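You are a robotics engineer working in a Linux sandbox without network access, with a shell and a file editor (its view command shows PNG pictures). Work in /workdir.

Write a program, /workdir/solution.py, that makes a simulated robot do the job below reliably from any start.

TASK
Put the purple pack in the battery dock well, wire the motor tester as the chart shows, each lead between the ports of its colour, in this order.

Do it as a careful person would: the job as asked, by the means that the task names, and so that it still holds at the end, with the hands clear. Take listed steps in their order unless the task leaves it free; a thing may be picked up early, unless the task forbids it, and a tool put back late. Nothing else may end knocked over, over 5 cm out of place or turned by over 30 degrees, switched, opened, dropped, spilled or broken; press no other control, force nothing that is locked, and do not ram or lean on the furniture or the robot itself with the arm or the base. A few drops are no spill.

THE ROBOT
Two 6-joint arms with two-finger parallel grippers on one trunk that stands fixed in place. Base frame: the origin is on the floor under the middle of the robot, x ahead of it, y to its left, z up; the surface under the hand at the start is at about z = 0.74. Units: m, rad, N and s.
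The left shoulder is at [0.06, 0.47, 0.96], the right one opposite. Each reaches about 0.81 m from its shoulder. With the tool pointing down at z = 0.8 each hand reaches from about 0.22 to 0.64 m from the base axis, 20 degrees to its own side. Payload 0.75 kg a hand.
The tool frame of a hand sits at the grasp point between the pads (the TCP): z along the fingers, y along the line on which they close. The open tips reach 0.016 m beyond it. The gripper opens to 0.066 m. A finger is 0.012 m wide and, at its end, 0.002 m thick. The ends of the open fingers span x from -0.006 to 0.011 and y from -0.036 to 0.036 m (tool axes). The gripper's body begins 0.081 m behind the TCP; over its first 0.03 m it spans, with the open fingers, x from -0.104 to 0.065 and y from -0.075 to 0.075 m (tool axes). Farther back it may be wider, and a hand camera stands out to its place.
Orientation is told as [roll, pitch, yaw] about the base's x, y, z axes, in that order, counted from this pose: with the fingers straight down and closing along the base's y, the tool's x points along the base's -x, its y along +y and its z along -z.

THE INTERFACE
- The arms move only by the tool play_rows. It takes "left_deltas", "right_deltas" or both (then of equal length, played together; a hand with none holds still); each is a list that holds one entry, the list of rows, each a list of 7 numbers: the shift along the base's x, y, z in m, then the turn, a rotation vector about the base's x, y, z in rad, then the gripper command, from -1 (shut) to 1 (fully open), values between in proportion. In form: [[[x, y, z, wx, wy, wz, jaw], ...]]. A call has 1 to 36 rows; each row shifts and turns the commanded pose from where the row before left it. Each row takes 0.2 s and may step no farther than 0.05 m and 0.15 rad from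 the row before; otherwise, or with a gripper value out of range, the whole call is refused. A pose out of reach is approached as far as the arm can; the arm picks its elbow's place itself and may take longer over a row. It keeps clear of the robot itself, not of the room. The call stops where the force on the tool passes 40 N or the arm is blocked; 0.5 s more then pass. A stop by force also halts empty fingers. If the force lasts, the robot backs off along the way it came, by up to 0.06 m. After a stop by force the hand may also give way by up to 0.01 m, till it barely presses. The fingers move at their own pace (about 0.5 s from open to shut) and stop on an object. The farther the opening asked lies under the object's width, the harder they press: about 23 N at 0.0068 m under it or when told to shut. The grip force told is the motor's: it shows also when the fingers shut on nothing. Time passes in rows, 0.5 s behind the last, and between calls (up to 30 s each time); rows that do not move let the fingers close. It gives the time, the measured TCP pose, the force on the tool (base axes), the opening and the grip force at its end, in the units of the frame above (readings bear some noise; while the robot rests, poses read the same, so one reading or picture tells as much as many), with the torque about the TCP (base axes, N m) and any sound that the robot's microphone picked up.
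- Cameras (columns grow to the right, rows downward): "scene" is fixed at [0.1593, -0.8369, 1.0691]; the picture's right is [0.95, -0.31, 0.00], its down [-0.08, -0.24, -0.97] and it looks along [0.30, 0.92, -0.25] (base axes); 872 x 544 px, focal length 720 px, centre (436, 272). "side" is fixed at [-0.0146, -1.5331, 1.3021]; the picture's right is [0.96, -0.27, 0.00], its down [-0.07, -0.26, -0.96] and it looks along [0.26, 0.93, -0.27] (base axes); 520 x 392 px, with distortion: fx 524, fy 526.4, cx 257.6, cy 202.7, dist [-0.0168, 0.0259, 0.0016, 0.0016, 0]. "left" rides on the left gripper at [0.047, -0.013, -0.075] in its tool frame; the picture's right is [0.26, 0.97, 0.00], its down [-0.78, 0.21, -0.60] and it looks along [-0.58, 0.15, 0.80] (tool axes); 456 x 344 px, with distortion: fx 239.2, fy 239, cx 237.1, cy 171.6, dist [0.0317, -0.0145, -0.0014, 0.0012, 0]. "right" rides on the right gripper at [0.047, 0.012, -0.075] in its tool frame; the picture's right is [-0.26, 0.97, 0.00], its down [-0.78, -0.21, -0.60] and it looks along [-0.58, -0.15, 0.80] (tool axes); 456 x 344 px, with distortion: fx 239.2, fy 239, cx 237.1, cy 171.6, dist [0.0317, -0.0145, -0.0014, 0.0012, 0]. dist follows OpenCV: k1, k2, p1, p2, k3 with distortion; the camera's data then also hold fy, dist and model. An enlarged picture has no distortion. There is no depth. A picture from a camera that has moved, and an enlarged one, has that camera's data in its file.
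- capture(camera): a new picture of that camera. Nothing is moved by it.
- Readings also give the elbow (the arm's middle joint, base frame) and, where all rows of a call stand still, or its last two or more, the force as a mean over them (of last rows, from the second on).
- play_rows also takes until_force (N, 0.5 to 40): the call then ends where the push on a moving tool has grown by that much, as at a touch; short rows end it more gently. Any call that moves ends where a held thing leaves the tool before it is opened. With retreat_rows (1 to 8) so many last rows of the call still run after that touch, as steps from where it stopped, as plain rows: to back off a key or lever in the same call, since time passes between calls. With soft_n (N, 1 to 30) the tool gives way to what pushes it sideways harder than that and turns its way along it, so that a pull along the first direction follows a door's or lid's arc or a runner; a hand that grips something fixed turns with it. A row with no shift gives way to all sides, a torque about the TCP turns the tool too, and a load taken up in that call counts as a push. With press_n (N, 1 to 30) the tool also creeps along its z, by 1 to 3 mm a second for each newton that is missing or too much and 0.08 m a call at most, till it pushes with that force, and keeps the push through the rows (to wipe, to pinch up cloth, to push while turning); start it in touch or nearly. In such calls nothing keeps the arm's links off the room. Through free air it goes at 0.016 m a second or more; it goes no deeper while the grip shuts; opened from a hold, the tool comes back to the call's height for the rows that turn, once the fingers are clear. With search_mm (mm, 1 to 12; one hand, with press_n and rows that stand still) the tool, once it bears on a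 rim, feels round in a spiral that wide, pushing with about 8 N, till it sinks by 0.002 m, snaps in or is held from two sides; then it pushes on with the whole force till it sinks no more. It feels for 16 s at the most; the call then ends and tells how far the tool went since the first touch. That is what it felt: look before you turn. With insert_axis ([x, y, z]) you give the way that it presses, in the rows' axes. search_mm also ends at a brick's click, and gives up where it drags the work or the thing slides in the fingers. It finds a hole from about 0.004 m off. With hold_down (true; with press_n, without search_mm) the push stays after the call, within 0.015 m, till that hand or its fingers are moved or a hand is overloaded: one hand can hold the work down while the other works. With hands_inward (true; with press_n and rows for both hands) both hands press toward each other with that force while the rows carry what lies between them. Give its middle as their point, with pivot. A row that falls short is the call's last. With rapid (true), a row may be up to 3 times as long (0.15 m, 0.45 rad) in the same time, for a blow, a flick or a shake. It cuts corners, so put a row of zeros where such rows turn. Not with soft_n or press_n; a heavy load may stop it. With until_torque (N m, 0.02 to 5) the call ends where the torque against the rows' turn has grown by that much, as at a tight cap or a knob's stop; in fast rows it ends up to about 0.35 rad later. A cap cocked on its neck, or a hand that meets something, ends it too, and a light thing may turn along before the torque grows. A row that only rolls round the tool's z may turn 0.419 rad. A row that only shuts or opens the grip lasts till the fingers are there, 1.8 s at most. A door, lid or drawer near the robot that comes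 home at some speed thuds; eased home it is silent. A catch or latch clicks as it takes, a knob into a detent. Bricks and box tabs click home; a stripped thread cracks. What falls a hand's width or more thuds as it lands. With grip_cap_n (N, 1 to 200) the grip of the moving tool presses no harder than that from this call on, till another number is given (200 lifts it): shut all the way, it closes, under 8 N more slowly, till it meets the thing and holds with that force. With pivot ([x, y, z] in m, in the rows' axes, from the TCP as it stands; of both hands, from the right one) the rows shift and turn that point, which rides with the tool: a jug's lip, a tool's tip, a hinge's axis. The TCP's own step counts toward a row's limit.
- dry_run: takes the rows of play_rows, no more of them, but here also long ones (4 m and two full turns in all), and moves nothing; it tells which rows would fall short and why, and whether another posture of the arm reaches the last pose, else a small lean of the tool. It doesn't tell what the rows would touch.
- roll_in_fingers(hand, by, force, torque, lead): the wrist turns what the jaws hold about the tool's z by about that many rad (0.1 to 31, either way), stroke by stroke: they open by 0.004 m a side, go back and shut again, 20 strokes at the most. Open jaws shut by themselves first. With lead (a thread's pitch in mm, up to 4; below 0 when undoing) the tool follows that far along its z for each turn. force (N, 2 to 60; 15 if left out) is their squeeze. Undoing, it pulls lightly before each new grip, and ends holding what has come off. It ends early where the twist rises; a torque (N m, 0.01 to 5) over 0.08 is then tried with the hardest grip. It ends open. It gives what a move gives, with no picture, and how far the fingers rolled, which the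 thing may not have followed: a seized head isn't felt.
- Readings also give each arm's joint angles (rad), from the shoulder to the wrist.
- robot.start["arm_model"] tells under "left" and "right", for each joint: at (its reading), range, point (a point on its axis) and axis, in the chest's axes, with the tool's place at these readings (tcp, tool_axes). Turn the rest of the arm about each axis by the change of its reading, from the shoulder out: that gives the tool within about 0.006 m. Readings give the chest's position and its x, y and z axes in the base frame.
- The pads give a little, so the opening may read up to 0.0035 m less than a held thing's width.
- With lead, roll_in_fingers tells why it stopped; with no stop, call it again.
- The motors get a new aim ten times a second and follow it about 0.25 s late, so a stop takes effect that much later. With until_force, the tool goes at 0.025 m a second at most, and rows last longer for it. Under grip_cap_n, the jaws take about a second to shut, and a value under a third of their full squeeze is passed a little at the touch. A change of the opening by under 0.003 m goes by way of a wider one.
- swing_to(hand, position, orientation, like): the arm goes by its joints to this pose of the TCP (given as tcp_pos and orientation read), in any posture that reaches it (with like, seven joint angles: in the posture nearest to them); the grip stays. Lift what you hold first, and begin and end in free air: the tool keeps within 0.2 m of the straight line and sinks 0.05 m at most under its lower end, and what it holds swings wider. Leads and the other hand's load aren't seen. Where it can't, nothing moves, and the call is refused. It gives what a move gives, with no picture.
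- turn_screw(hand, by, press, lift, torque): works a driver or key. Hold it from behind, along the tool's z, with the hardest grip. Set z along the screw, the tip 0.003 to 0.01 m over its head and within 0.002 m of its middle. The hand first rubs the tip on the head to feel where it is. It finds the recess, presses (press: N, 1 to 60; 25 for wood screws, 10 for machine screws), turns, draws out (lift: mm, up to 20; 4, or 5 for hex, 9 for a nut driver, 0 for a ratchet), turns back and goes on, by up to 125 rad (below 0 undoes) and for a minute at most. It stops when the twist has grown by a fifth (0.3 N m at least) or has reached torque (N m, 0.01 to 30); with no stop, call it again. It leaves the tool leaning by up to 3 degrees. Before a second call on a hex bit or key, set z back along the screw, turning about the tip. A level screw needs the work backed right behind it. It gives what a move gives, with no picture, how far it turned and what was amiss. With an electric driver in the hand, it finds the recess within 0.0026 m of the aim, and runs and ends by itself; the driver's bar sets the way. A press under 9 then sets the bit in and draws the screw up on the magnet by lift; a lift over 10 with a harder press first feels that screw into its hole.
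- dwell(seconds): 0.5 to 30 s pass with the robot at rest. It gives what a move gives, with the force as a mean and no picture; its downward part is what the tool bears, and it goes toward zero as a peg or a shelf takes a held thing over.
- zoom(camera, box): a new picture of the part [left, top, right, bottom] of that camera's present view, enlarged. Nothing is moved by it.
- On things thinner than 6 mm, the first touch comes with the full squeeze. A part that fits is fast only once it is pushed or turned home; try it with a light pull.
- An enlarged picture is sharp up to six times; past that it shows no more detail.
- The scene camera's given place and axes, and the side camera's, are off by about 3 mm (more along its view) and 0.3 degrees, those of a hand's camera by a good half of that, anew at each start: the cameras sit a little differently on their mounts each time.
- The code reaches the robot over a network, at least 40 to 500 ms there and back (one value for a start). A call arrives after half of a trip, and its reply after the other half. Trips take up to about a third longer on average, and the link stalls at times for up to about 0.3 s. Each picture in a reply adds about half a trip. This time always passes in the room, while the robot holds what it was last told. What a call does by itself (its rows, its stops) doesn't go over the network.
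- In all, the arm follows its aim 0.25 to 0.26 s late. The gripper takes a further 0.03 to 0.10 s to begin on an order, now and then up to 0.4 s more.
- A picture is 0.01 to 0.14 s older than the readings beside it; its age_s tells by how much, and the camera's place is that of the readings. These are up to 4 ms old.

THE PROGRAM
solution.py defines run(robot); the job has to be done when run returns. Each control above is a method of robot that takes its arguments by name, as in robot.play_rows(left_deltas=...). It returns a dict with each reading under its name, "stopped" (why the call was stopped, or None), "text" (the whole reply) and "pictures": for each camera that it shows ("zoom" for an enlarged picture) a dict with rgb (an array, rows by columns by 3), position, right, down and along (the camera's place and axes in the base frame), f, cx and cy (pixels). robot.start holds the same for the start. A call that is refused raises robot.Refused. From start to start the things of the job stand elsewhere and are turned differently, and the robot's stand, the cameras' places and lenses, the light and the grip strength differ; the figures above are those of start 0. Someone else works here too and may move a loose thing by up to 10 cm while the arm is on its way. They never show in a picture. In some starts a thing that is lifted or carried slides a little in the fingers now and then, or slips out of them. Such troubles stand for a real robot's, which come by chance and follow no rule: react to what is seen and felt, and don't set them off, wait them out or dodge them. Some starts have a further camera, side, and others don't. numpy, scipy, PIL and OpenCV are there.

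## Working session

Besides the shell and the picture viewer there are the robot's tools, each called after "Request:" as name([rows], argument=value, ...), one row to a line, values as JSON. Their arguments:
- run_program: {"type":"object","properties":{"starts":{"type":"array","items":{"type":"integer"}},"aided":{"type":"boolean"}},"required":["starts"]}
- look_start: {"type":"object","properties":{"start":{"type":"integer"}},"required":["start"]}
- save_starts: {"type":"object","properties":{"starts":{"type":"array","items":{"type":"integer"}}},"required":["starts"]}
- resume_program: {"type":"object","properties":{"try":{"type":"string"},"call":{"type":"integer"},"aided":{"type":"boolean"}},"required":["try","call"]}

Start 0 reads:
t: 0.0
left_tcp_pos: [0.3763, 0.1817, 1.0035]
left_orientation: [0.014, 0.018, -0.002]
left_contact_force: [-0.6, 0.6, 0.0]
left_wrist_torque: [0.01, 0.06, 0.0]
left_finger_gap: 0.0661
left_grip_force: 0.1
left_joint angles: [0.738, 0.258, 0.0, 1.417, 0.002, 1.489, 0.737]
left_elbow: [0.1577, 0.3812, 1.2372]
right_tcp_pos: [0.3163, -0.1577, 1.0758]
right_orientation: [-0.017, 0.012, 0.005]
right_contact_force: [0.0, 0.5, 0.0]
right_wrist_torque: [0.0, -0.01, 0.02]
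right_finger_gap: 0.0662
right_grip_force: 0.1
right_joint angles: [0.883, 0.171, 0.0, 1.3, 0.0, 1.693, 0.878]
right_elbow: [0.1333, -0.3866, 1.2465]
chest position: [-0.0001, 0.0001, 0.96]
chest axes: [[1.0, 0.0004, 0.0], [-0.0004, 1.0, 0.0], [0.0, 0.0, 1.0]]
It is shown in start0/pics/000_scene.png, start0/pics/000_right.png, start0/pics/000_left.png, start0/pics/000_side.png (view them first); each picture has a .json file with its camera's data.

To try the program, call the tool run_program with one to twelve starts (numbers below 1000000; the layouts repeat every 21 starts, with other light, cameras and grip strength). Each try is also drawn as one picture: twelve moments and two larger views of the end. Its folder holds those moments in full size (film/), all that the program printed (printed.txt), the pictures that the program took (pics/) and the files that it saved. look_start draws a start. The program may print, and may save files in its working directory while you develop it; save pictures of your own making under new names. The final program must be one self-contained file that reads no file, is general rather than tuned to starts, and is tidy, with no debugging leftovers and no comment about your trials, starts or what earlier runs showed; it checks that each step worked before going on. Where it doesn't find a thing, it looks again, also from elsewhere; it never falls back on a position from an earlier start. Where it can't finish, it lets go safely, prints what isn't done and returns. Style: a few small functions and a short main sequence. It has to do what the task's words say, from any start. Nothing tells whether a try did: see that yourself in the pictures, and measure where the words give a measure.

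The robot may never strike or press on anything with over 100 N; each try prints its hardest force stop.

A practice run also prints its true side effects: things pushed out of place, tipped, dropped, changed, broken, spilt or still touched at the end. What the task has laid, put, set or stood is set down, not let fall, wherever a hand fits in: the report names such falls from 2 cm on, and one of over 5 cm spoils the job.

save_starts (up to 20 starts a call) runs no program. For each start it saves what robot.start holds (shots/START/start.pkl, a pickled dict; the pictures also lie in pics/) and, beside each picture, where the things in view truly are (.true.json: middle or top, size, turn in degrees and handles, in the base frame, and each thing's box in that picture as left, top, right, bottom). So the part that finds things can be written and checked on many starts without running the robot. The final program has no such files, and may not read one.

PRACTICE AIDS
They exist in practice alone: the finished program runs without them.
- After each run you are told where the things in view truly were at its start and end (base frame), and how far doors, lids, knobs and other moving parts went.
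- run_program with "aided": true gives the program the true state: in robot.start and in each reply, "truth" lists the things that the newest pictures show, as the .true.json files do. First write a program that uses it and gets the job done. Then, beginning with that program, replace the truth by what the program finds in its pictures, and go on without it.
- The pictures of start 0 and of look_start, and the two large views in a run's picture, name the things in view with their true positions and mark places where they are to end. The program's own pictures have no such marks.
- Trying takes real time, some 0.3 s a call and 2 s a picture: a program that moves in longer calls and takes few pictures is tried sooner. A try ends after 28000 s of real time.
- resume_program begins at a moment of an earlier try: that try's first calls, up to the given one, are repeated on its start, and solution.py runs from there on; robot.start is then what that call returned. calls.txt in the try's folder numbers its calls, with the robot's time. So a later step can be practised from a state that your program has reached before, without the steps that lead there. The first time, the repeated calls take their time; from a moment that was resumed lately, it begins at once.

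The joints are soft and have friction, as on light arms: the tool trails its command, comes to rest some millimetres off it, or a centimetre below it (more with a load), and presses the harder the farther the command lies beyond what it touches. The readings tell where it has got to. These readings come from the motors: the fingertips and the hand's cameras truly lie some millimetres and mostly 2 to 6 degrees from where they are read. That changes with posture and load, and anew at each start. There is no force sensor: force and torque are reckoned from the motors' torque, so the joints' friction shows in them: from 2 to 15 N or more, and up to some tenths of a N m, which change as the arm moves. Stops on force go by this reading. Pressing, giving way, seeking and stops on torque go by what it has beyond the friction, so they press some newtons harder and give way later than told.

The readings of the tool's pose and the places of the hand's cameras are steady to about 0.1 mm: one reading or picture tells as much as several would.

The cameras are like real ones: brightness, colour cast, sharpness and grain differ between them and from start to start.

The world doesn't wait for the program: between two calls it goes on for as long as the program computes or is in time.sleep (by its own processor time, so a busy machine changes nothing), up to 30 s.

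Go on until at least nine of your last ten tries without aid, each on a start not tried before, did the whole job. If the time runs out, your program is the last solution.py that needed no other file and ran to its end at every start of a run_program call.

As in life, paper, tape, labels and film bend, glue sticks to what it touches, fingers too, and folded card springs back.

```bash
cd /workdir; ls -laR . | head -50; cat start0/pics/*.json; nproc; free -g
```

```text
.:
total 16
drwxr-xr-x  4 agent agent 4096 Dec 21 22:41 .
drwxr-xr-x 22 root  root  4096 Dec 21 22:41 ..
drwxr-xr-x  2 agent agent 4096 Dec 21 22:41 pics
drwxr-xr-x  3 agent agent 4096 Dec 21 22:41 start0

./pics:
total 8
drwxr-xr-x 2 agent agent 4096 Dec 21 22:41 .
drwxr-xr-x 4 agent agent 4096 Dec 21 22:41 ..

./start0:
total 12
drwxr-xr-x 3 agent agent 4096 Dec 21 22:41 .
drwxr-xr-x 4 agent agent 4096 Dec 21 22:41 ..
drwxr-xr-x 2 agent agent 4096 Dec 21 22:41 pics

./start0/pics:
total 1300
drwxr-xr-x 2 agent agent   4096 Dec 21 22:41 .
drwxr-xr-x 3 agent agent   4096 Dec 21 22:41 ..
-rw-r--r-- 1 agent agent    277 Jan  1  1970 000_left.json
-rw-r--r-- 1 agent agent 218591 Jan  1  1970 000_left.png
-rw-r--r-- 1 agent agent    280 Jan  1  1970 000_right.json
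-rw-r--r-- 1 agent agent 212132 Jan  1  1970 000_right.png
-rw-r--r-- 1 agent agent    198 Jan  1  1970 000_scene.json
-rw-r--r-- 1 agent agent 599954 Jan  1  1970 000_scene.png
-rw-r--r-- 1 agent agent    276 Jan  1  1970 000_side.json
-rw-r--r-- 1 agent agent 267552 Jan  1  1970 000_side.png
{"position": [0.3302, 0.1675, 1.0791], "right": [-0.2549, 0.9668, 0.0194], "down": [0.7863, 0.1956, 0.5861], "along": [0.5628, 0.1646, -0.8101], "f": 239.2, "cx": 237.1, "cy": 171.6, "fy": 239.0, "dist": [0.0317, -0.0145, -0.0014, 0.0012, 0], "model": "radial", "age_s": 0.033}{"position": [0.2704, -0.1441, 1.1511], "right": [0.2506, 0.9679, -0.0188], "down": [0.7843, -0.1917, 0.5901], "along": [0.5675, -0.1627, -0.8071], "f": 239.2, "cx": 237.1, "cy": 171.6, "fy": 239.0, "dist": [0.0317, -0.0145, -0.0014, 0.0012, 0], "model": "radial", "age_s": 0.029}{"position": [0.1593, -0.8369, 1.0691], "right": [0.9506, -0.3105, 0.0], "down": [-0.0774, -0.237, -0.9684], "along": [0.3007, 0.9205, -0.2494], "f": 720.0, "cx": 436.0, "cy": 272.0, "age_s": 0.116}{"position": [-0.0146, -1.5331, 1.3021], "right": [0.9639, -0.2664, 0.0], "down": [-0.0709, -0.2564, -0.964], "along": [0.2568, 0.9291, -0.2661], "f": 524.0, "cx": 257.6, "cy": 202.7, "fy": 526.4, "dist": [-0.0168, 0.0259, 0.0016, 0.0016, 0], "model": "radial", "age_s": 0.09}2
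               total        used        free      shared  buff/cache   available
Mem:               3           0           3           0           0           3
Swap:              0           0           0
```

View /workdir/start0/pics/000_scene.png

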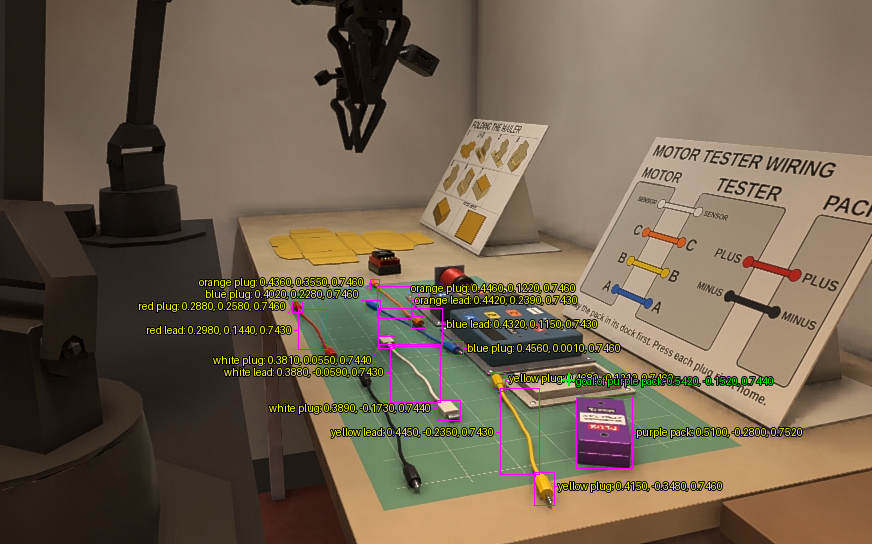

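View /workdir/start0/pics/000_right.png

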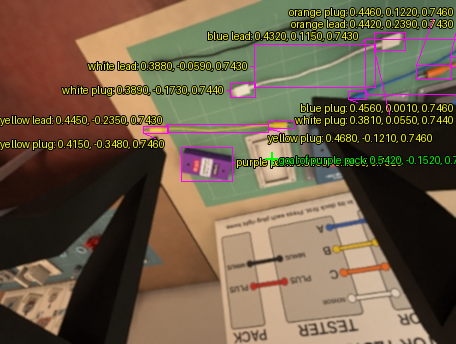

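View /workdir/start0/pics/000_left.png

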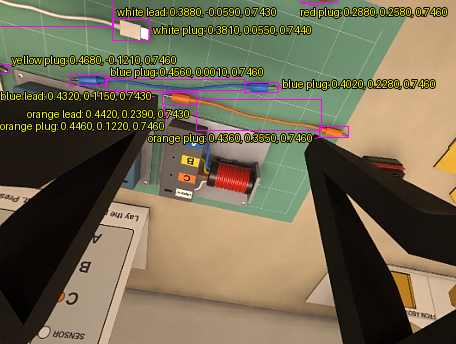

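View /workdir/start0/pics/000_side.png

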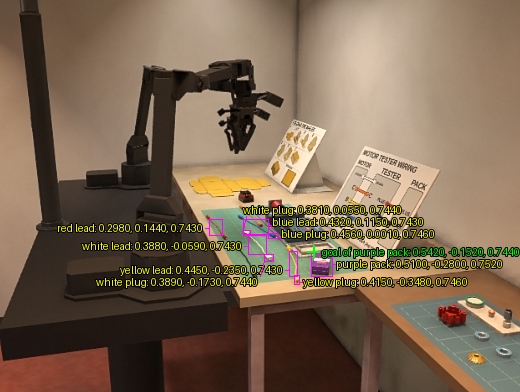

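Request:
save_starts(starts=[0,1,2,3,4,5,6,7,8,9,10,11,12,13,14,15,16,17,18,19])

```text
shots/0: start.pkl, pics/000_scene.true.json, pics/000_right.true.json, pics/000_left.true.json, pics/000_side.true.json
shots/1: start.pkl, pics/000_scene.true.json, pics/000_right.true.json, pics/000_left.true.json, pics/000_side.true.json
shots/2: start.pkl, pics/000_scene.true.json, pics/000_right.true.json, pics/000_left.true.json, pics/000_side.true.json
shots/3: start.pkl, pics/000_scene.true.json, pics/000_right.true.json, pics/000_left.true.json, pics/000_side.true.json
shots/4: start.pkl, pics/000_scene.true.json, pics/000_right.true.json, pics/000_left.true.json, pics/000_side.true.json
shots/5: start.pkl, pics/000_scene.true.json, pics/000_right.true.json, pics/000_left.true.json, pics/000_side.true.json
shots/6: start.pkl, pics/000_scene.true.json, pics/000_right.true.json, pics/000_left.true.json, pics/000_side.true.json
shots/7: start.pkl, pics/000_scene.true.json, pics/000_right.true.json, pics/000_left.true.json, pics/000_side.true.json
shots/8: start.pkl, pics/000_scene.true.json, pics/000_right.true.json, pics/000_left.true.json, pics/000_side.true.json
shots/9: start.pkl, pics/000_scene.true.json, pics/000_right.true.json, pics/000_left.true.json, pics/000_side.true.json
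shots/10: start.pkl, pics/000_scene.true.json, pics/000_right.true.json, pics/000_left.true.json, pics/000_side.true.json
shots/11: start.pkl, pics/000_scene.true.json, pics/000_right.true.json, pics/000_left.true.json, pics/000_side.true.json
shots/12: start.pkl, pics/000_scene.true.json, pics/000_right.true.json, pics/000_left.true.json, pics/000_side.true.json
shots/13: start.pkl, pics/000_scene.true.json, pics/000_right.true.json, pics/000_left.true.json, pics/000_side.true.json
shots/14: start.pkl, pics/000_scene.true.json, pics/000_right.true.json, pics/000_left.true.json, pics/000_side.true.json
shots/15: start.pkl, pics/000_scene.true.json, pics/000_right.true.json, pics/000_left.true.json, pics/000_side.true.json
shots/16: start.pkl, pics/000_scene.true.json, pics/000_right.true.json, pics/000_left.true.json, pics/000_side.true.json
shots/17: start.pkl, pics/000_scene.true.json, pics/000_right.true.json, pics/000_left.true.json, pics/000_side.true.json
shots/18: start.pkl, pics/000_scene.true.json, pics/000_right.true.json, pics/000_left.true.json, pics/000_side.true.json
shots/19: start.pkl, pics/000_scene.true.json, pics/000_right.true.json, pics/000_left.true.json, pics/000_side.true.json
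```

```bash
cd /workdir; ls -R shots | head -40; python3 -c "import sys,cv2,scipy,numpy;print(sys.version,cv2.__version__,scipy.__version__,numpy.__version__)"; pip list 2>/dev/null; which gcc g++ cc
```

```text
shots:
0
1
10
11
12
13
14
15
16
17
18
19
2
3
4
5
6
7
8
9

shots/0:
pics
start.pkl

shots/0/pics:
000_left.json
000_left.png
000_left.true.json
000_right.json
000_right.png
000_right.true.json
000_scene.json
000_scene.png
000_scene.true.json
000_side.json
000_side.png
000_side.true.json

3.13.15 (main, Aug  5 2026, 12:25:43) [GCC 15.3.0] 4.12.0 1.16.1 2.3.5which: no gcc in (/usr/local/sbin:/usr/local/bin:/usr/sbin:/usr/bin:/sbin:/bin)
which: no g++ in (/usr/local/sbin:/usr/local/bin:/usr/sbin:/usr/bin:/sbin:/bin)
which: no cc in (/usr/local/sbin:/usr/local/bin:/usr/sbin:/usr/bin:/sbin:/bin)
```

```bash
cd /workdir; cat shots/0/pics/000_scene.true.json; echo; cat shots/0/pics/000_left.true.json; echo; python3 -c "
import pickle
d=pickle.load(open('shots/0/start.pkl','rb'))
for k,v in d.items():
    if k!='pictures': print(k,repr(v))
for k,v in d['pictures'].items(): print(k,{a:b for a,b in v.items() if a!='rgb'})
"
```

```text
{"time_s": 0.0, "things": [{"name": "purple pack", "centre": [0.51, -0.28, 0.752], "size": [0.047, 0.096, 0.025], "yaw": 152.0, "tilt": 0, "foot_top_z": [0.74, 0.765], "box": [576, 397, 632, 468]}, {"name": "battery dock well", "top": [0.542, -0.152, 0.744], "size": [0.05, 0.099], "yaw": -90.0}, {"name": "blue lead", "centre": [0.432, 0.115, 0.743], "corners": [[0.407, 0.207, 0.745], [0.451, 0.022, 0.745], [0.451, 0.022, 0.745], [0.407, 0.207, 0.745]], "top_z": 0.746, "box": [378, 308, 442, 344]}, {"name": "blue plug", "centre": [0.402, 0.228, 0.746], "size": [0.011, 0.011, 0.047], "yaw": 13.0, "tilt": 90, "foot_top_z": [0.74, 0.751], "box":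 [365, 300, 380, 311]}, {"name": "blue plug", "centre": [0.456, 0.001, 0.746], "size": [0.011, 0.011, 0.047], "yaw": -166.0, "tilt": 90, "foot_top_z": [0.74, 0.751], "box": [441, 341, 463, 355]}, {"name": "yellow lead", "centre": [0.445, -0.235, 0.743], "corners": [[0.42, -0.327, 0.745], [0.42, -0.327, 0.745], [0.464, -0.142, 0.745], [0.464, -0.142, 0.745]], "top_z": 0.746, "box": [500, 388, 539, 474]}, {"name": "yellow plug", "centre": [0.468, -0.121, 0.746], "size": [0.011, 0.011, 0.047], "yaw": -13.0, "tilt": 90, "foot_top_z": [0.74, 0.751], "box": [491, 373, 505, 391]}, {"name": "yellow plug", "centre": [0.415, -0.348, 0.746], "size": [0.011, 0.011, 0.047], "yaw": 167.0, "tilt": 90, "foot_top_z": [0.74, 0.751], "box": [534, 472, 554, 505]}, {"name": "orange lead", "centre": [0.442, 0.239, 0.743], "corners": [[0.436, 0.334, 0.745], [0.444, 0.144, 0.745], [0.444, 0.144, 0.745], [0.436, 0.334, 0.745]], "top_z": 0.746, "box": [377, 286, 411, 318]}, {"name": "orange plug", "centre": [0.436, 0.355, 0.746], "size": [0.011, 0.011, 0.047], "yaw": 1.0, "tilt": 90, "foot_top_z": [0.74, 0.751], "box": [370, 279, 379, 289]}, {"name": "orange plug", "centre": [0.446, 0.122, 0.746], "size": [0.011, 0.011, 0.047], "yaw": -175.0, "tilt": 90, "foot_top_z": [0.74, 0.751], "box": [411, 316, 425, 328]}, {"name": "white lead", "centre": [0.388, -0.059, 0.743], "corners": [[0.382, 0.036, 0.744], [0.388, -0.154, 0.744], [0.388, -0.154, 0.744], [0.382, 0.036, 0.744]], "top_z": 0.744, "box": [390, 346, 440, 402]}, {"name": "white plug", "centre": [0.381, 0.055, 0.744], "size": [0.016, 0.009, 0.042], "yaw": 2.0, "tilt": 90, "foot_top_z": [0.74, 0.749], "box": [378, 336, 395, 348]}, {"name": "white plug", "centre": [0.389, -0.173, 0.744], "size": [0.016, 0.009, 0.042], "yaw": -178.0, "tilt": 90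, "foot_top_z": [0.74, 0.749], "box": [437, 400, 460, 420]}, {"name": "red lead", "centre": [0.298, 0.144, 0.743], "corners": [[0.289, 0.238, 0.745], [0.3, 0.049, 0.745], [0.3, 0.049, 0.745], [0.289, 0.238, 0.745]], "top_z": 0.746, "box": [298, 309, 327, 349]}, {"name": "red plug", "centre": [0.288, 0.258, 0.746], "size": [0.011, 0.011, 0.042], "yaw": 3.0, "tilt": 90, "foot_top_z": [0.74, 0.751], "box": [292, 301, 302, 312]}]}
{"time_s": 0.0, "things": [{"name": "purple pack", "centre": [0.51, -0.28, 0.752], "size": [0.047, 0.096, 0.025], "yaw": 152.0, "tilt": 0, "foot_top_z": [0.74, 0.765]}, {"name": "battery dock well", "top": [0.542, -0.152, 0.744], "size": [0.05, 0.099], "yaw": -90.0}, {"name": "blue lead", "centre": [0.432, 0.115, 0.743], "corners": [[0.407, 0.207, 0.745], [0.451, 0.022, 0.745], [0.451, 0.022, 0.745], [0.407, 0.207, 0.745]], "top_z": 0.746, "box": [105, 79, 244, 90]}, {"name": "blue plug", "centre": [0.402, 0.228, 0.746], "size": [0.011, 0.011, 0.047], "yaw": 13.0, "tilt": 90, "foot_top_z": [0.74, 0.751], "box": [244, 82, 278, 92]}, {"name": "blue plug", "centre": [0.456, 0.001, 0.746], "size": [0.011, 0.011, 0.047], "yaw": -166.0, "tilt": 90, "foot_top_z": [0.74, 0.751], "box": [69, 75, 106, 85]}, {"name": "yellow lead", "centre": [0.445, -0.235, 0.743], "corners": [[0.42, -0.327, 0.745], [0.42, -0.327, 0.745], [0.464, -0.142, 0.745], [0.464, -0.142, 0.745]], "top_z": 0.746}, {"name": "yellow plug", "centre": [0.468, -0.121, 0.746], "size": [0.011, 0.011, 0.047], "yaw": -13.0, "tilt": 90, "foot_top_z": [0.74, 0.751], "box": [-2, 64, 8, 73]}, {"name": "yellow plug", "centre": [0.415, -0.348, 0.746], "size": [0.011, 0.011, 0.047], "yaw": 167.0, "tilt": 90, "foot_top_z": [0.74, 0.751]}, {"name": "orange lead", "centre": [0.442, 0.239, 0.743], "corners":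 [[0.436, 0.334, 0.745], [0.444, 0.144, 0.745], [0.444, 0.144, 0.745], [0.436, 0.334, 0.745]], "top_z": 0.746, "box": [196, 99, 321, 130]}, {"name": "orange plug", "centre": [0.436, 0.355, 0.746], "size": [0.011, 0.011, 0.047], "yaw": 1.0, "tilt": 90, "foot_top_z": [0.74, 0.751], "box": [319, 126, 348, 137]}, {"name": "orange plug", "centre": [0.446, 0.122, 0.746], "size": [0.011, 0.011, 0.047], "yaw": -175.0, "tilt": 90, "foot_top_z": [0.74, 0.751], "box": [162, 92, 196, 104]}, {"name": "white lead", "centre": [0.388, -0.059, 0.743], "corners": [[0.382, 0.036, 0.744], [0.388, -0.154, 0.744], [0.388, -0.154, 0.744], [0.382, 0.036, 0.744]], "top_z": 0.744, "box": [-1, -2, 113, 26]}, {"name": "white plug", "centre": [0.381, 0.055, 0.744], "size": [0.016, 0.009, 0.042], "yaw": 2.0, "tilt": 90, "foot_top_z": [0.74, 0.749], "box": [112, 19, 149, 40]}, {"name": "white plug", "centre": [0.389, -0.173, 0.744], "size": [0.016, 0.009, 0.042], "yaw": -178.0, "tilt": 90, "foot_top_z": [0.74, 0.749]}, {"name": "red lead", "centre": [0.298, 0.144, 0.743], "corners": [[0.289, 0.238, 0.745], [0.3, 0.049, 0.745], [0.3, 0.049, 0.745], [0.289, 0.238, 0.745]], "top_z": 0.746}, {"name": "red plug", "centre": [0.288, 0.258, 0.746], "size": [0.011, 0.011, 0.042], "yaw": 3.0, "tilt": 90, "foot_top_z": [0.74, 0.751], "box": [300, -11, 337, 2]}]}
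stopped None
text 't: 0.0\nleft_tcp_pos: [0.3763, 0.1817, 1.0035]\nleft_orientation: [0.014, 0.018, -0.002]\nleft_contact_force: [-0.6, 0.6, 0.0]\nleft_wrist_torque: [0.01, 0.06, 0.0]\nleft_finger_gap: 0.0661\nleft_grip_force: 0.1\nleft_joint angles: [0.738, 0.258, 0.0, 1.417, 0.002, 1.489, 0.737]\nleft_elbow: [0.1577, 0.3812, 1.2372]\nright_tcp_pos: [0.3163, -0.1577, 1.0758]\nright_orientation: [-0.017, 0.012, 0.005]\nright_contact_force: [0.0, 0.5, 0.0]\nright_wrist_torque: [0.0, -0.01, 0.02]\nright_finger_gap: 0.0662\nright_grip_force: 0.1\nright_joint angles: [0.883, 0.171, 0.0, 1.3, 0.0, 1.693, 0.878]\nright_elbow: [0.1333, -0.3866, 1.2465]\nchest position: [-0.0001, 0.0001, 0.96]\nchest axes: [[1.0, 0.0004, 0.0], [-0.0004, 1.0, 0.0], [0.0, 0.0, 1.0]]'
t 0.0
left_tcp_pos [0.3763, 0.1817, 1.0035]
left_orientation [0.014, 0.018, -0.002]
left_contact_force [-0.6, 0.6, 0.0]
left_wrist_torque [0.01, 0.06, 0.0]
left_finger_gap 0.0661
left_grip_force 0.1
left_joint angles [0.738, 0.258, 0.0, 1.417, 0.002, 1.489, 0.737]
left_elbow [0.1577, 0.3812, 1.2372]
right_tcp_pos [0.3163, -0.1577, 1.0758]
right_orientation [-0.017, 0.012, 0.005]
right_contact_force [0.0, 0.5, 0.0]
right_wrist_torque [0.0, -0.01, 0.02]
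right_finger_gap 0.0662
right_grip_force 0.1
right_joint angles [0.883, 0.171, 0.0, 1.3, 0.0, 1.693, 0.878]
right_elbow [0.1333, -0.3866, 1.2465]
chest position [-0.0001, 0.0001, 0.96]
chest axes [[1.0, 0.0004, 0.0], [-0.0004, 1.0, 0.0], [0.0, 0.0, 1.0]]
arm_model {'left': {'at': [0.73897, 0.25883, 0.0, 1.41738, 0.00157, 1.48842, 0.73601], 'range': [[-3.05433, 3.05433], [-1.81514, 1.22173], [0.0, 0.0], [0.03491, 3.10669], [-3.05433, 3.05433], [-1.8326, 2.19911], [-3.05433, 3.05433]], 'point': [[0.06, 0.47, -0.048], [0.06, 0.47, 0.0], [0.06, 0.47, 0.0], [0.1593, 0.3795, 0.2748], [0.3063, 0.2455, 0.2537], [0.3798, 0.1785, 0.2432], [0.3779, 0.1801, 0.1385]], 'axis': [[0.0, 0.0, -1.0], [0.6736, 0.7391, 0.0], [0.0, 0.0, 0.0], [0.6736, 0.7391, 0.0], [-0.735, 0.6698, 0.1052], [0.6735, 0.7392, -0.0015], [0.0181, -0.0144, 0.9997]], 'slides': [False, False, False, False, False, False, False], 'tcp': [0.3763, 0.1814, 0.0435], 'tool_axes': [[-0.9998, 0.0019, 0.0173], [0.0022, 0.9999, 0.0144], [-0.0173, 0.0144, -0.9997]]}, 'right': {'at': [0.88366, 0.17087, 0.0, 1.29957, -0.00035, 1.69279, 0.87842], 'range': [[-3.05433, 3.05433], [-1.81514, 1.22173], [0.0, 0.0], [0.03491, 3.10669], [-3.05433, 3.05433], [-1.8326, 2.19911], [-3.05433, 3.05433]], 'point': [[0.06, -0.47, -0.0481], [0.06, -0.47, 0.0], [0.06, -0.47, 0.0], [0.1296, -0.3852, 0.2855], [0.2558, -0.2314, 0.3056], [0.3189, -0.1544, 0.3156], [0.3175, -0.1562, 0.2109]], 'axis': [[0.0, 0.0, 1.0], [-0.7731, 0.6343, 0.0], [0.0, 0.0, 0.0], [-0.7731, 0.6343, 0.0], [0.6311, 0.7692, 0.1003], [-0.7731, 0.6343, -0.0003], [-0.0134, -0.0168, -0.9998]], 'slides': [False, False, False, False, False, False, False], 'tcp': [0.3163, -0.1578, 0.1159], 'tool_axes': [[-0.9999, -0.0044, 0.0127], [-0.0046, 0.9998, -0.0167], [-0.0126, -0.0168, -0.9998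]]}}
scene {'position': array([ 0.1593, -0.8369,  1.0691]), 'right': array([ 0.9506, -0.3105,  0.    ]), 'down': array([-0.0774, -0.237 , -0.9684]), 'along': array([ 0.3007,  0.9205, -0.2494]), 'f': 720.0, 'cx': 436.0, 'cy': 272.0, 'age_s': 0.116}
right {'position': array([ 0.2704, -0.1441,  1.1511]), 'right': array([ 0.2506,  0.9679, -0.0188]), 'down': array([ 0.7843, -0.1917,  0.5901]), 'along': array([ 0.5675, -0.1627, -0.8071]), 'f': 239.2, 'cx': 237.1, 'cy': 171.6, 'fy': 239.0, 'dist': array([ 0.0317, -0.0145, -0.0014,  0.0012,  0.    ]), 'model': 'radial', 'age_s': 0.029}
left {'position': array([0.3302, 0.1675, 1.0791]), 'right': array([-0.2549,  0.9668,  0.0194]), 'down': array([0.7863, 0.1956, 0.5861]), 'along': array([ 0.5628,  0.1646, -0.8101]), 'f': 239.2, 'cx': 237.1, 'cy': 171.6, 'fy': 239.0, 'dist': array([ 0.0317, -0.0145, -0.0014,  0.0012,  0.    ]), 'model': 'radial', 'age_s': 0.033}
side {'position': array([-0.0146, -1.5331,  1.3021]), 'right': array([ 0.9639, -0.2664,  0.    ]), 'down': array([-0.0709, -0.2564, -0.964 ]), 'along': array([ 0.2568,  0.9291, -0.2661]), 'f': 524.0, 'cx': 257.6, 'cy': 202.7, 'fy': 526.4, 'dist': array([-0.0168,  0.0259,  0.0016,  0.0016,  0.    ]), 'model': 'radial', 'age_s': 0.09}
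```

View /workdir/shots/0/pics/000_scene.png

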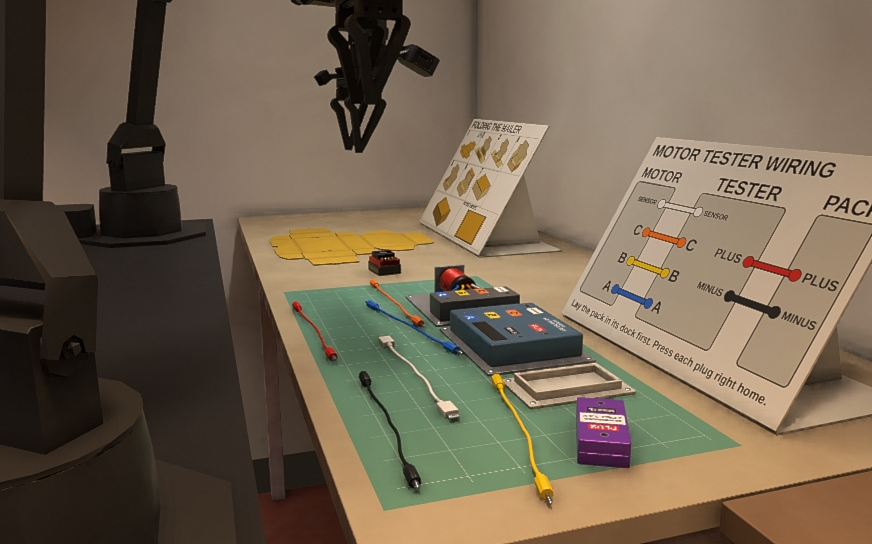

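```bash
cd /workdir; mkdir -p v; cat > mont.py <<'E'
import sys,cv2,numpy as np
def mont(files,out,cols,scale=1.0,crop=None):
    ims=[]
    for f in files:
        im=cv2.imread(f) if isinstance(f,str) else f
        if crop: im=im[crop[1]:crop[3],crop[0]:crop[2]]
        im=cv2.resize(im,None,fx=scale,fy=scale,interpolation=cv2.INTER_AREA if scale<1 else cv2.INTER_CUBIC)
        if isinstance(f,str): cv2.putText(im,f[-32:],(4,14),0,0.45,(0,255,255),1)
        ims.append(im)
    h=max(i.shape[0] for i in ims); w=max(i.shape[1] for i in ims)
    rows=(len(ims)+cols-1)//cols
    M=np.zeros((rows*h,cols*w,3),np.uint8)
    for k,i in enumerate(ims): M[k//cols*h:k//cols*h+i.shape[0],k%cols*w:k%cols*w+i.shape[1]]=i
    cv2.imwrite(out,M)
if __name__=='__main__':
    mont(sys.argv[4:],sys.argv[1],int(sys.argv[2]),float(sys.argv[3]))
E
python3 mont.py v/a.png 3 0.7 shots/{1,2,3,4,5,6,7,8,9}/pics/000_scene.png; python3 mont.py v/b.png 3 0.7 shots/{10,11,12,13,14,15,16,17,18,19}/pics/000_scene.png
python3 -c "
import pickle,json
for s in range(20):
    d=pickle.load(open(f'shots/{s}/start.pkl','rb'))
    t=json.load(open(f'shots/{s}/pics/000_scene.true.json'))['things']
    print(s,list(d['pictures']),d['left_tcp_pos'],d['right_tcp_pos'],d['chest position'],d['pictures']['scene']['position'],d['pictures']['scene']['f'],d['pictures']['left']['f'],d['pictures']['left']['rgb'].shape)
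    for o in t:
        if 'pack' in o['name'] or 'dock' in o['name']: print('   ',o['name'],o.get('centre',o.get('top')),o['size'],o['yaw'])
"
```

```text
0 ['scene', 'right', 'left', 'side'] [0.3763, 0.1817, 1.0035] [0.3163, -0.1577, 1.0758] [-0.0001, 0.0001, 0.96] [ 0.1593 -0.8369  1.0691] 720.0 239.2 (344, 456, 3)
    purple pack [0.51, -0.28, 0.752] [0.047, 0.096, 0.025] 152.0
    battery dock well [0.542, -0.152, 0.744] [0.05, 0.099] -90.0
1 ['scene', 'right', 'left', 'side'] [0.3225, 0.1449, 1.0164] [0.3179, -0.1541, 1.044] [-0.0002, -0.0001, 0.96] [-0.115   0.6499  1.3638] 747.3 239.2 (344, 456, 3)
    purple pack [0.521, -0.236, 0.752] [0.047, 0.096, 0.025] -72.0
    battery dock well [0.542, -0.102, 0.744] [0.05, 0.099] -90.0
2 ['scene', 'right', 'left', 'side'] [0.3111, 0.1692, 1.0695] [0.4066, -0.0866, 0.9574] [0.0001, 0.0, 0.96] [ 0.0847 -0.7351  1.1376] 747.3 239.2 (344, 456, 3)
    purple pack [0.511, -0.237, 0.752] [0.047, 0.096, 0.025] -167.0
    battery dock well [0.542, -0.102, 0.744] [0.05, 0.099] -90.0
3 ['scene', 'right', 'left', 'side'] [0.3048, 0.1812, 1.0686] [0.34, -0.0924, 1.0295] [-0.0, 0.0001, 0.9599] [ 0.1915 -0.7646  1.1744] 662.4 239.2 (344, 456, 3)
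    purple pack [0.466, -0.237, 0.752] [0.047, 0.096, 0.025] 43.0
    battery dock well [0.492, -0.102, 0.744] [0.05, 0.099] -90.0
4 ['scene', 'right', 'left', 'side'] [0.2746, 0.0929, 1.0602] [0.3738, -0.1849, 1.0066] [-0.0, 0.0, 0.9599] [0.2498 0.8382 1.2269] 659.1 239.2 (344, 456, 3)
    purple pack [0.473, -0.302, 0.752] [0.047, 0.096, 0.025] -122.0
    battery dock well [0.492, -0.152, 0.744] [0.05, 0.099] -90.0
5 ['scene', 'right', 'left', 'side'] [0.361, 0.2114, 1.0394] [0.281, -0.0636, 1.055] [0.0, -0.0001, 0.9601] [0.0782 0.8994 1.1458] 747.3 239.2 (344, 456, 3)
    purple pack [0.542, -0.203, 0.752] [0.047, 0.096, 0.025] -108.0
    battery dock well [0.492, -0.102, 0.744] [0.05, 0.099] -90.0
6 ['scene', 'right', 'left', 'side'] [0.3155, 0.1617, 1.0385] [0.3392, -0.0943, 0.9975] [-0.0001, -0.0, 0.96] [0.1377 0.8554 1.2717] 677.8 239.2 (344, 456, 3)
    purple pack [0.535, -0.209, 0.752] [0.047, 0.096, 0.025] 137.0
    battery dock well [0.492, -0.102, 0.744] [0.05, 0.099] -90.0
7 ['scene', 'right', 'left', 'side'] [0.3565, 0.262, 0.995] [0.3339, -0.1136, 0.9884] [0.0, -0.0002, 0.96] [0.7964 0.7116 1.3969] 647.9 239.2 (344, 456, 3)
    purple pack [0.572, -0.163, 0.752] [0.047, 0.096, 0.025] 50.0
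    battery dock well [0.542, -0.052, 0.744] [0.05, 0.099] -90.0
8 ['scene', 'right', 'left', 'side'] [0.4402, 0.3228, 1.0195] [0.35, -0.0289, 0.9927] [0.0002, 0.0001, 0.9599] [0.1254 0.8088 1.4665] 747.3 239.2 (344, 456, 3)
    purple pack [0.506, -0.129, 0.752] [0.047, 0.096, 0.025] 15.0
    battery dock well [0.542, -0.002, 0.744] [0.05, 0.099] -90.0
9 ['scene', 'right', 'left', 'side'] [0.2708, 0.1029, 1.0564] [0.3312, -0.1218, 1.0152] [-0.0, -0.0001, 0.9601] [ 0.2986 -0.8874  1.1323] 747.3 239.2 (344, 456, 3)
    purple pack [0.6, -0.262, 0.752] [0.047, 0.096, 0.025] -137.0
    battery dock well [0.492, -0.152, 0.744] [0.05, 0.099] -90.0
10 ['scene', 'right', 'left', 'side'] [0.3917, 0.1422, 0.9589] [0.319, -0.1511, 1.0092] [-0.0001, 0.0001, 0.9601] [0.1009 0.7886 1.2146] 667.3 239.2 (344, 456, 3)
    purple pack [0.511, -0.244, 0.752] [0.047, 0.096, 0.025] 137.0
    battery dock well [0.492, -0.152, 0.744] [0.05, 0.099] -90.0
11 ['scene', 'right', 'left', 'side'] [0.3764, 0.182, 0.988] [0.3231, -0.1429, 1.0366] [-0.0, 0.0, 0.9601] [ 0.1695 -0.6938  1.4951] 636.2 239.2 (344, 456, 3)
    purple pack [0.607, -0.259, 0.752] [0.047, 0.096, 0.025] 105.0
    battery dock well [0.492, -0.152, 0.744] [0.05, 0.099] -90.0
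12 ['scene', 'right', 'left', 'side'] [0.3582, 0.2143, 0.9917] [0.3217, -0.1468, 1.0425] [0.0001, 0.0001, 0.9601] [0.8237 0.5773 1.5259] 635.4 239.2 (344, 456, 3)
    purple pack [0.6, -0.208, 0.752] [0.047, 0.096, 0.025] 125.0
    battery dock well [0.542, -0.102, 0.744] [0.05, 0.099] -90.0
13 ['scene', 'right', 'left', 'side'] [0.3296, 0.1301, 1.0252] [0.2747, -0.0903, 1.0814] [-0.0, -0.0001, 0.96] [0.154  0.7584 1.4164] 596.2 239.2 (344, 456, 3)
    purple pack [0.601, -0.231, 0.752] [0.047, 0.096, 0.025] -53.0
    battery dock well [0.492, -0.152, 0.744] [0.05, 0.099] -90.0
14 ['scene', 'right', 'left', 'side'] [0.3414, 0.3075, 1.0896] [0.347, -0.0529, 0.9576] [0.0001, -0.0, 0.9601] [0.1148 1.0222 1.1185] 724.8 239.2 (344, 456, 3)
    purple pack [0.506, -0.15, 0.752] [0.047, 0.096, 0.025] 12.0
    battery dock well [0.492, -0.002, 0.744] [0.05, 0.099] -90.0
15 ['scene', 'right', 'left', 'side'] [0.3174, 0.1569, 1.0752] [0.2766, -0.0824, 1.0766] [0.0001, -0.0001, 0.9599] [0.0515 0.8568 1.2128] 708.5 239.2 (344, 456, 3)
    purple pack [0.505, -0.258, 0.752] [0.047, 0.096, 0.025] -62.0
    battery dock well [0.492, -0.152, 0.744] [0.05, 0.099] -90.0
16 ['scene', 'right', 'left', 'side'] [0.3138, 0.1639, 1.0885] [0.3305, -0.124, 0.9964] [-0.0001, 0.0001, 0.96] [0.1847 0.8357 1.1747] 661.4 239.2 (344, 456, 3)
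    purple pack [0.55, -0.267, 0.752] [0.047, 0.096, 0.025] -77.0
    battery dock well [0.542, -0.152, 0.744] [0.05, 0.099] -90.0
17 ['scene', 'right', 'left', 'side'] [0.3412, 0.0905, 1.0257] [0.4236, -0.2928, 0.992] [-0.0001, 0.0001, 0.9602] [ 0.3369 -0.9073  1.0504] 736.8 239.2 (344, 456, 3)
    purple pack [0.456, -0.315, 0.752] [0.047, 0.096, 0.025] -90.0
    battery dock well [0.492, -0.202, 0.744] [0.05, 0.099] -90.0
18 ['scene', 'right', 'left', 'side'] [0.346, 0.235, 1.0258] [0.3492, -0.0364, 0.9566] [0.0, -0.0001, 0.9599] [0.1035 0.9899 1.0891] 740.4 239.2 (344, 456, 3)
    purple pack [0.517, -0.215, 0.752] [0.047, 0.096, 0.025] 137.0
    battery dock well [0.492, -0.052, 0.744] [0.05, 0.099] -90.0
19 ['scene', 'right', 'left', 'side'] [0.3924, 0.2621, 1.0105] [0.3424, -0.0821, 0.9908] [0.0001, -0.0, 0.9598] [0.8206 0.5624 1.4203] 643.8 239.2 (344, 456, 3)
    purple pack [0.608, -0.198, 0.752] [0.047, 0.096, 0.025] -100.0
    battery dock well [0.542, -0.102, 0.744] [0.05, 0.099] -90.0
```

View /workdir/v/a.png

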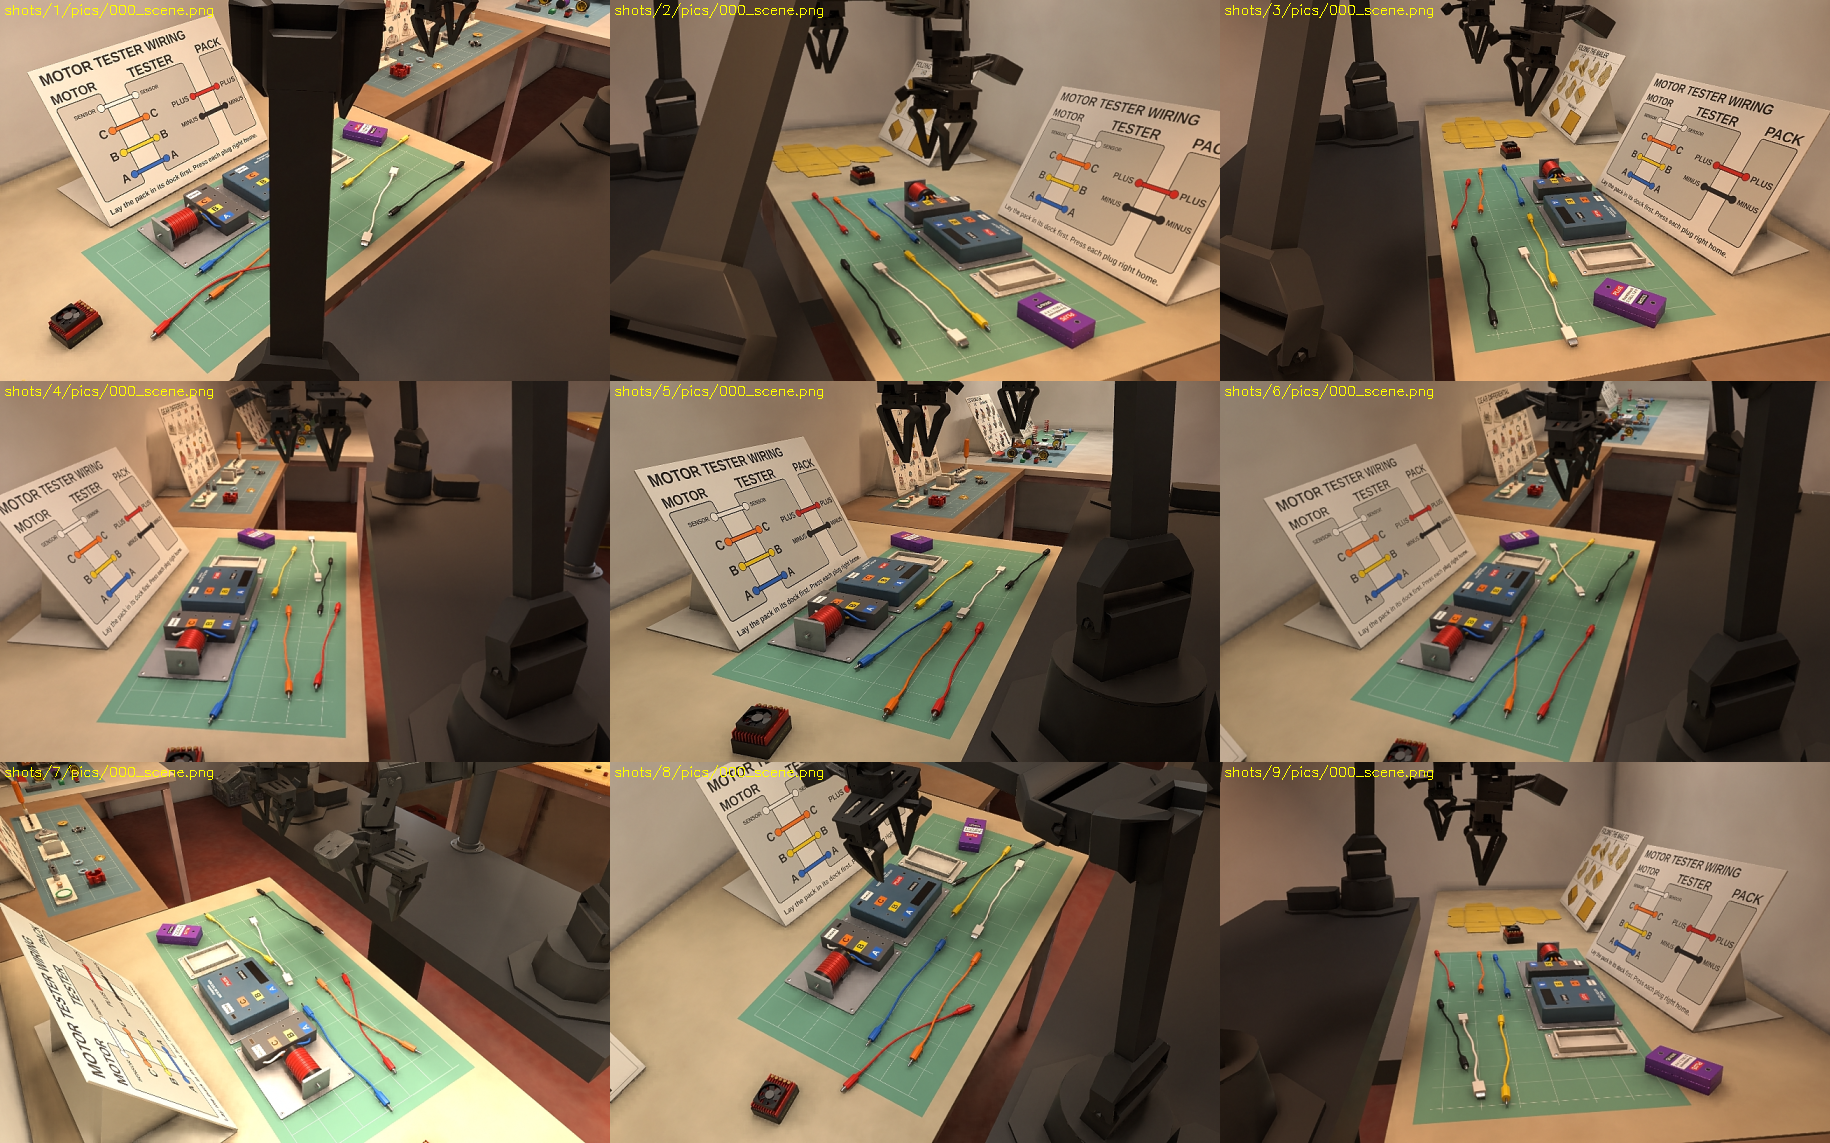

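View /workdir/v/b.png

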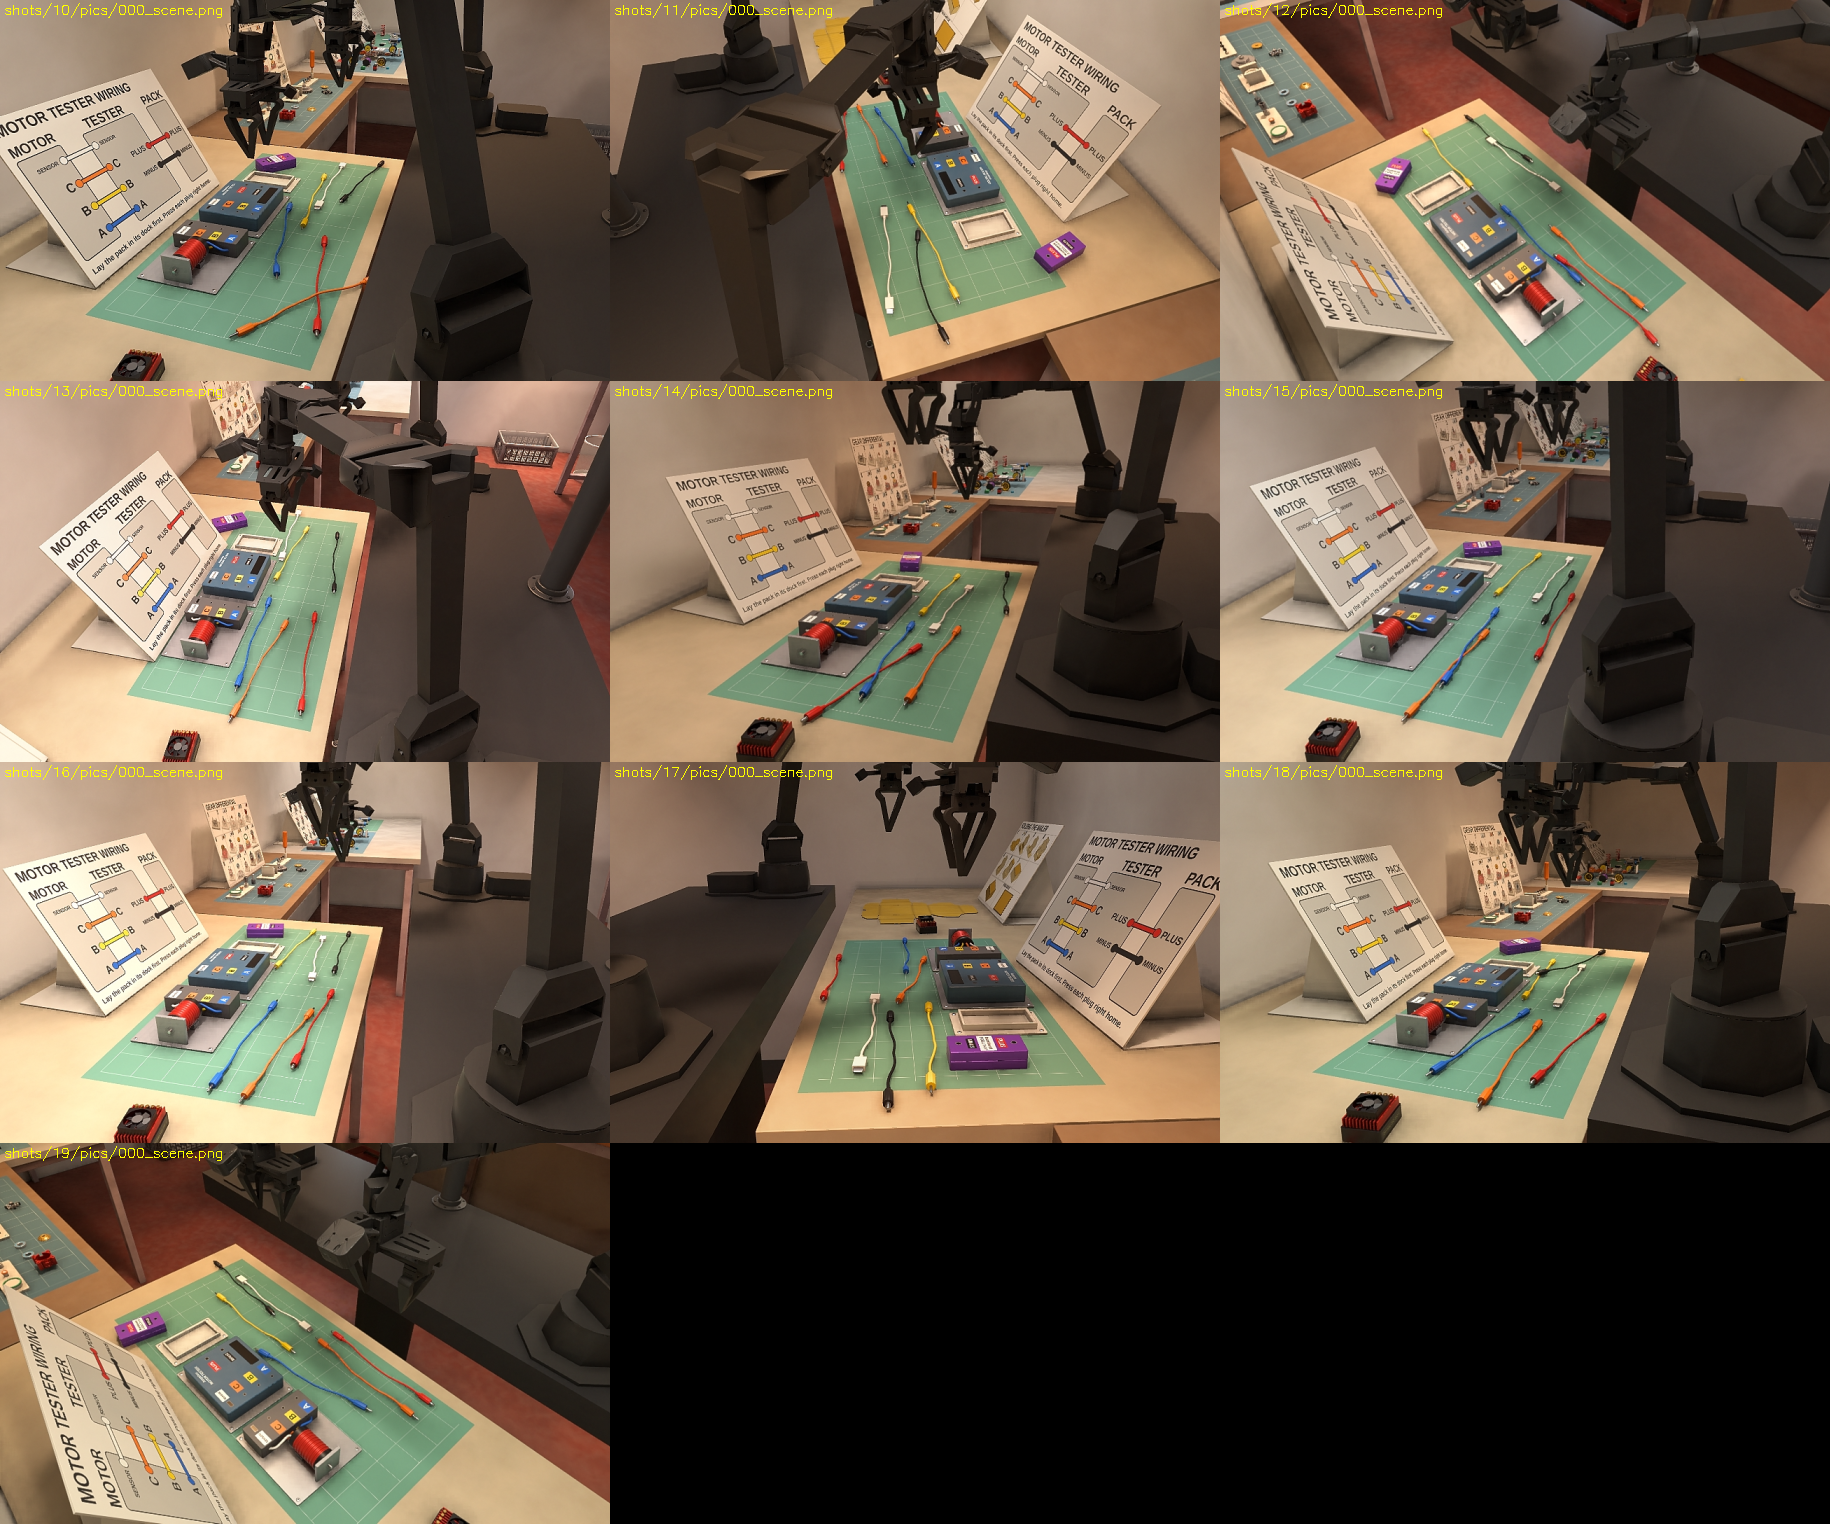

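```bash
cd /workdir; cat > solution.py <<'E'
import time, os, pickle
import numpy as np
from scipy.spatial.transform import Rotation as Rot
R0=np.diag([-1.,1,-1])
def run(robot):
    print(os.getcwd(), os.listdir('.'), [m for m in dir(robot) if not m.startswith('__')])
    s=robot.start
    print(s.get('truth'))
    def go(hand,p,jaw=1):
        nonlocal s
        d=np.array(p)-np.array(s[hand+'_tcp_pos']); n=int(np.linalg.norm(d)/0.03)+1
        t=time.time()
        s=robot.play_rows(**{hand+'_deltas':[[list(d/n)+[0,0,0,jaw]]*n]})
        print('real',time.time()-t,list(s['pictures']),[k for k in s]); print(s['text'])
    def zoom(c,b):
        t=time.time(); z=robot.zoom(camera=c,box=b); p=z['pictures']['zoom']
        print('real',time.time()-t,list(z['pictures']),p['rgb'].shape,{k:v for k,v in p.items() if k!='rgb'}); print(z['text'])
    go('right',[0.44,-0.12,0.88])
    t=time.time(); z=robot.capture(camera='right'); print(time.time()-t,z['text'],z.get('truth'))
    zoom('right',[100,0,380,200])
    zoom('right',[0,0,456,344])
    zoom('scene',[400,250,640,420])
    zoom('scene',[560,130,872,430])
    zoom('scene',[400,460,440,500])
    zoom('scene',[420,390,480,430])
    zoom('scene',[510,460,580,520])
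    zoom('scene',[280,0,460,170])
    go('right',[0.30,-0.3,0.95])
    go('left',[0.44,0.08,0.88])
    z=robot.capture(camera='left')
    zoom('left',[100,0,380,200])
    zoom('left',[200,40,280,120])
    go('left',[0.44,0.08,0.88],-1)
    z=robot.capture(camera='left')
    print(robot.dry_run(left_deltas=[[[0.3,0,0,0,0,0,1]]]))
E
```

```text
(no output)
```

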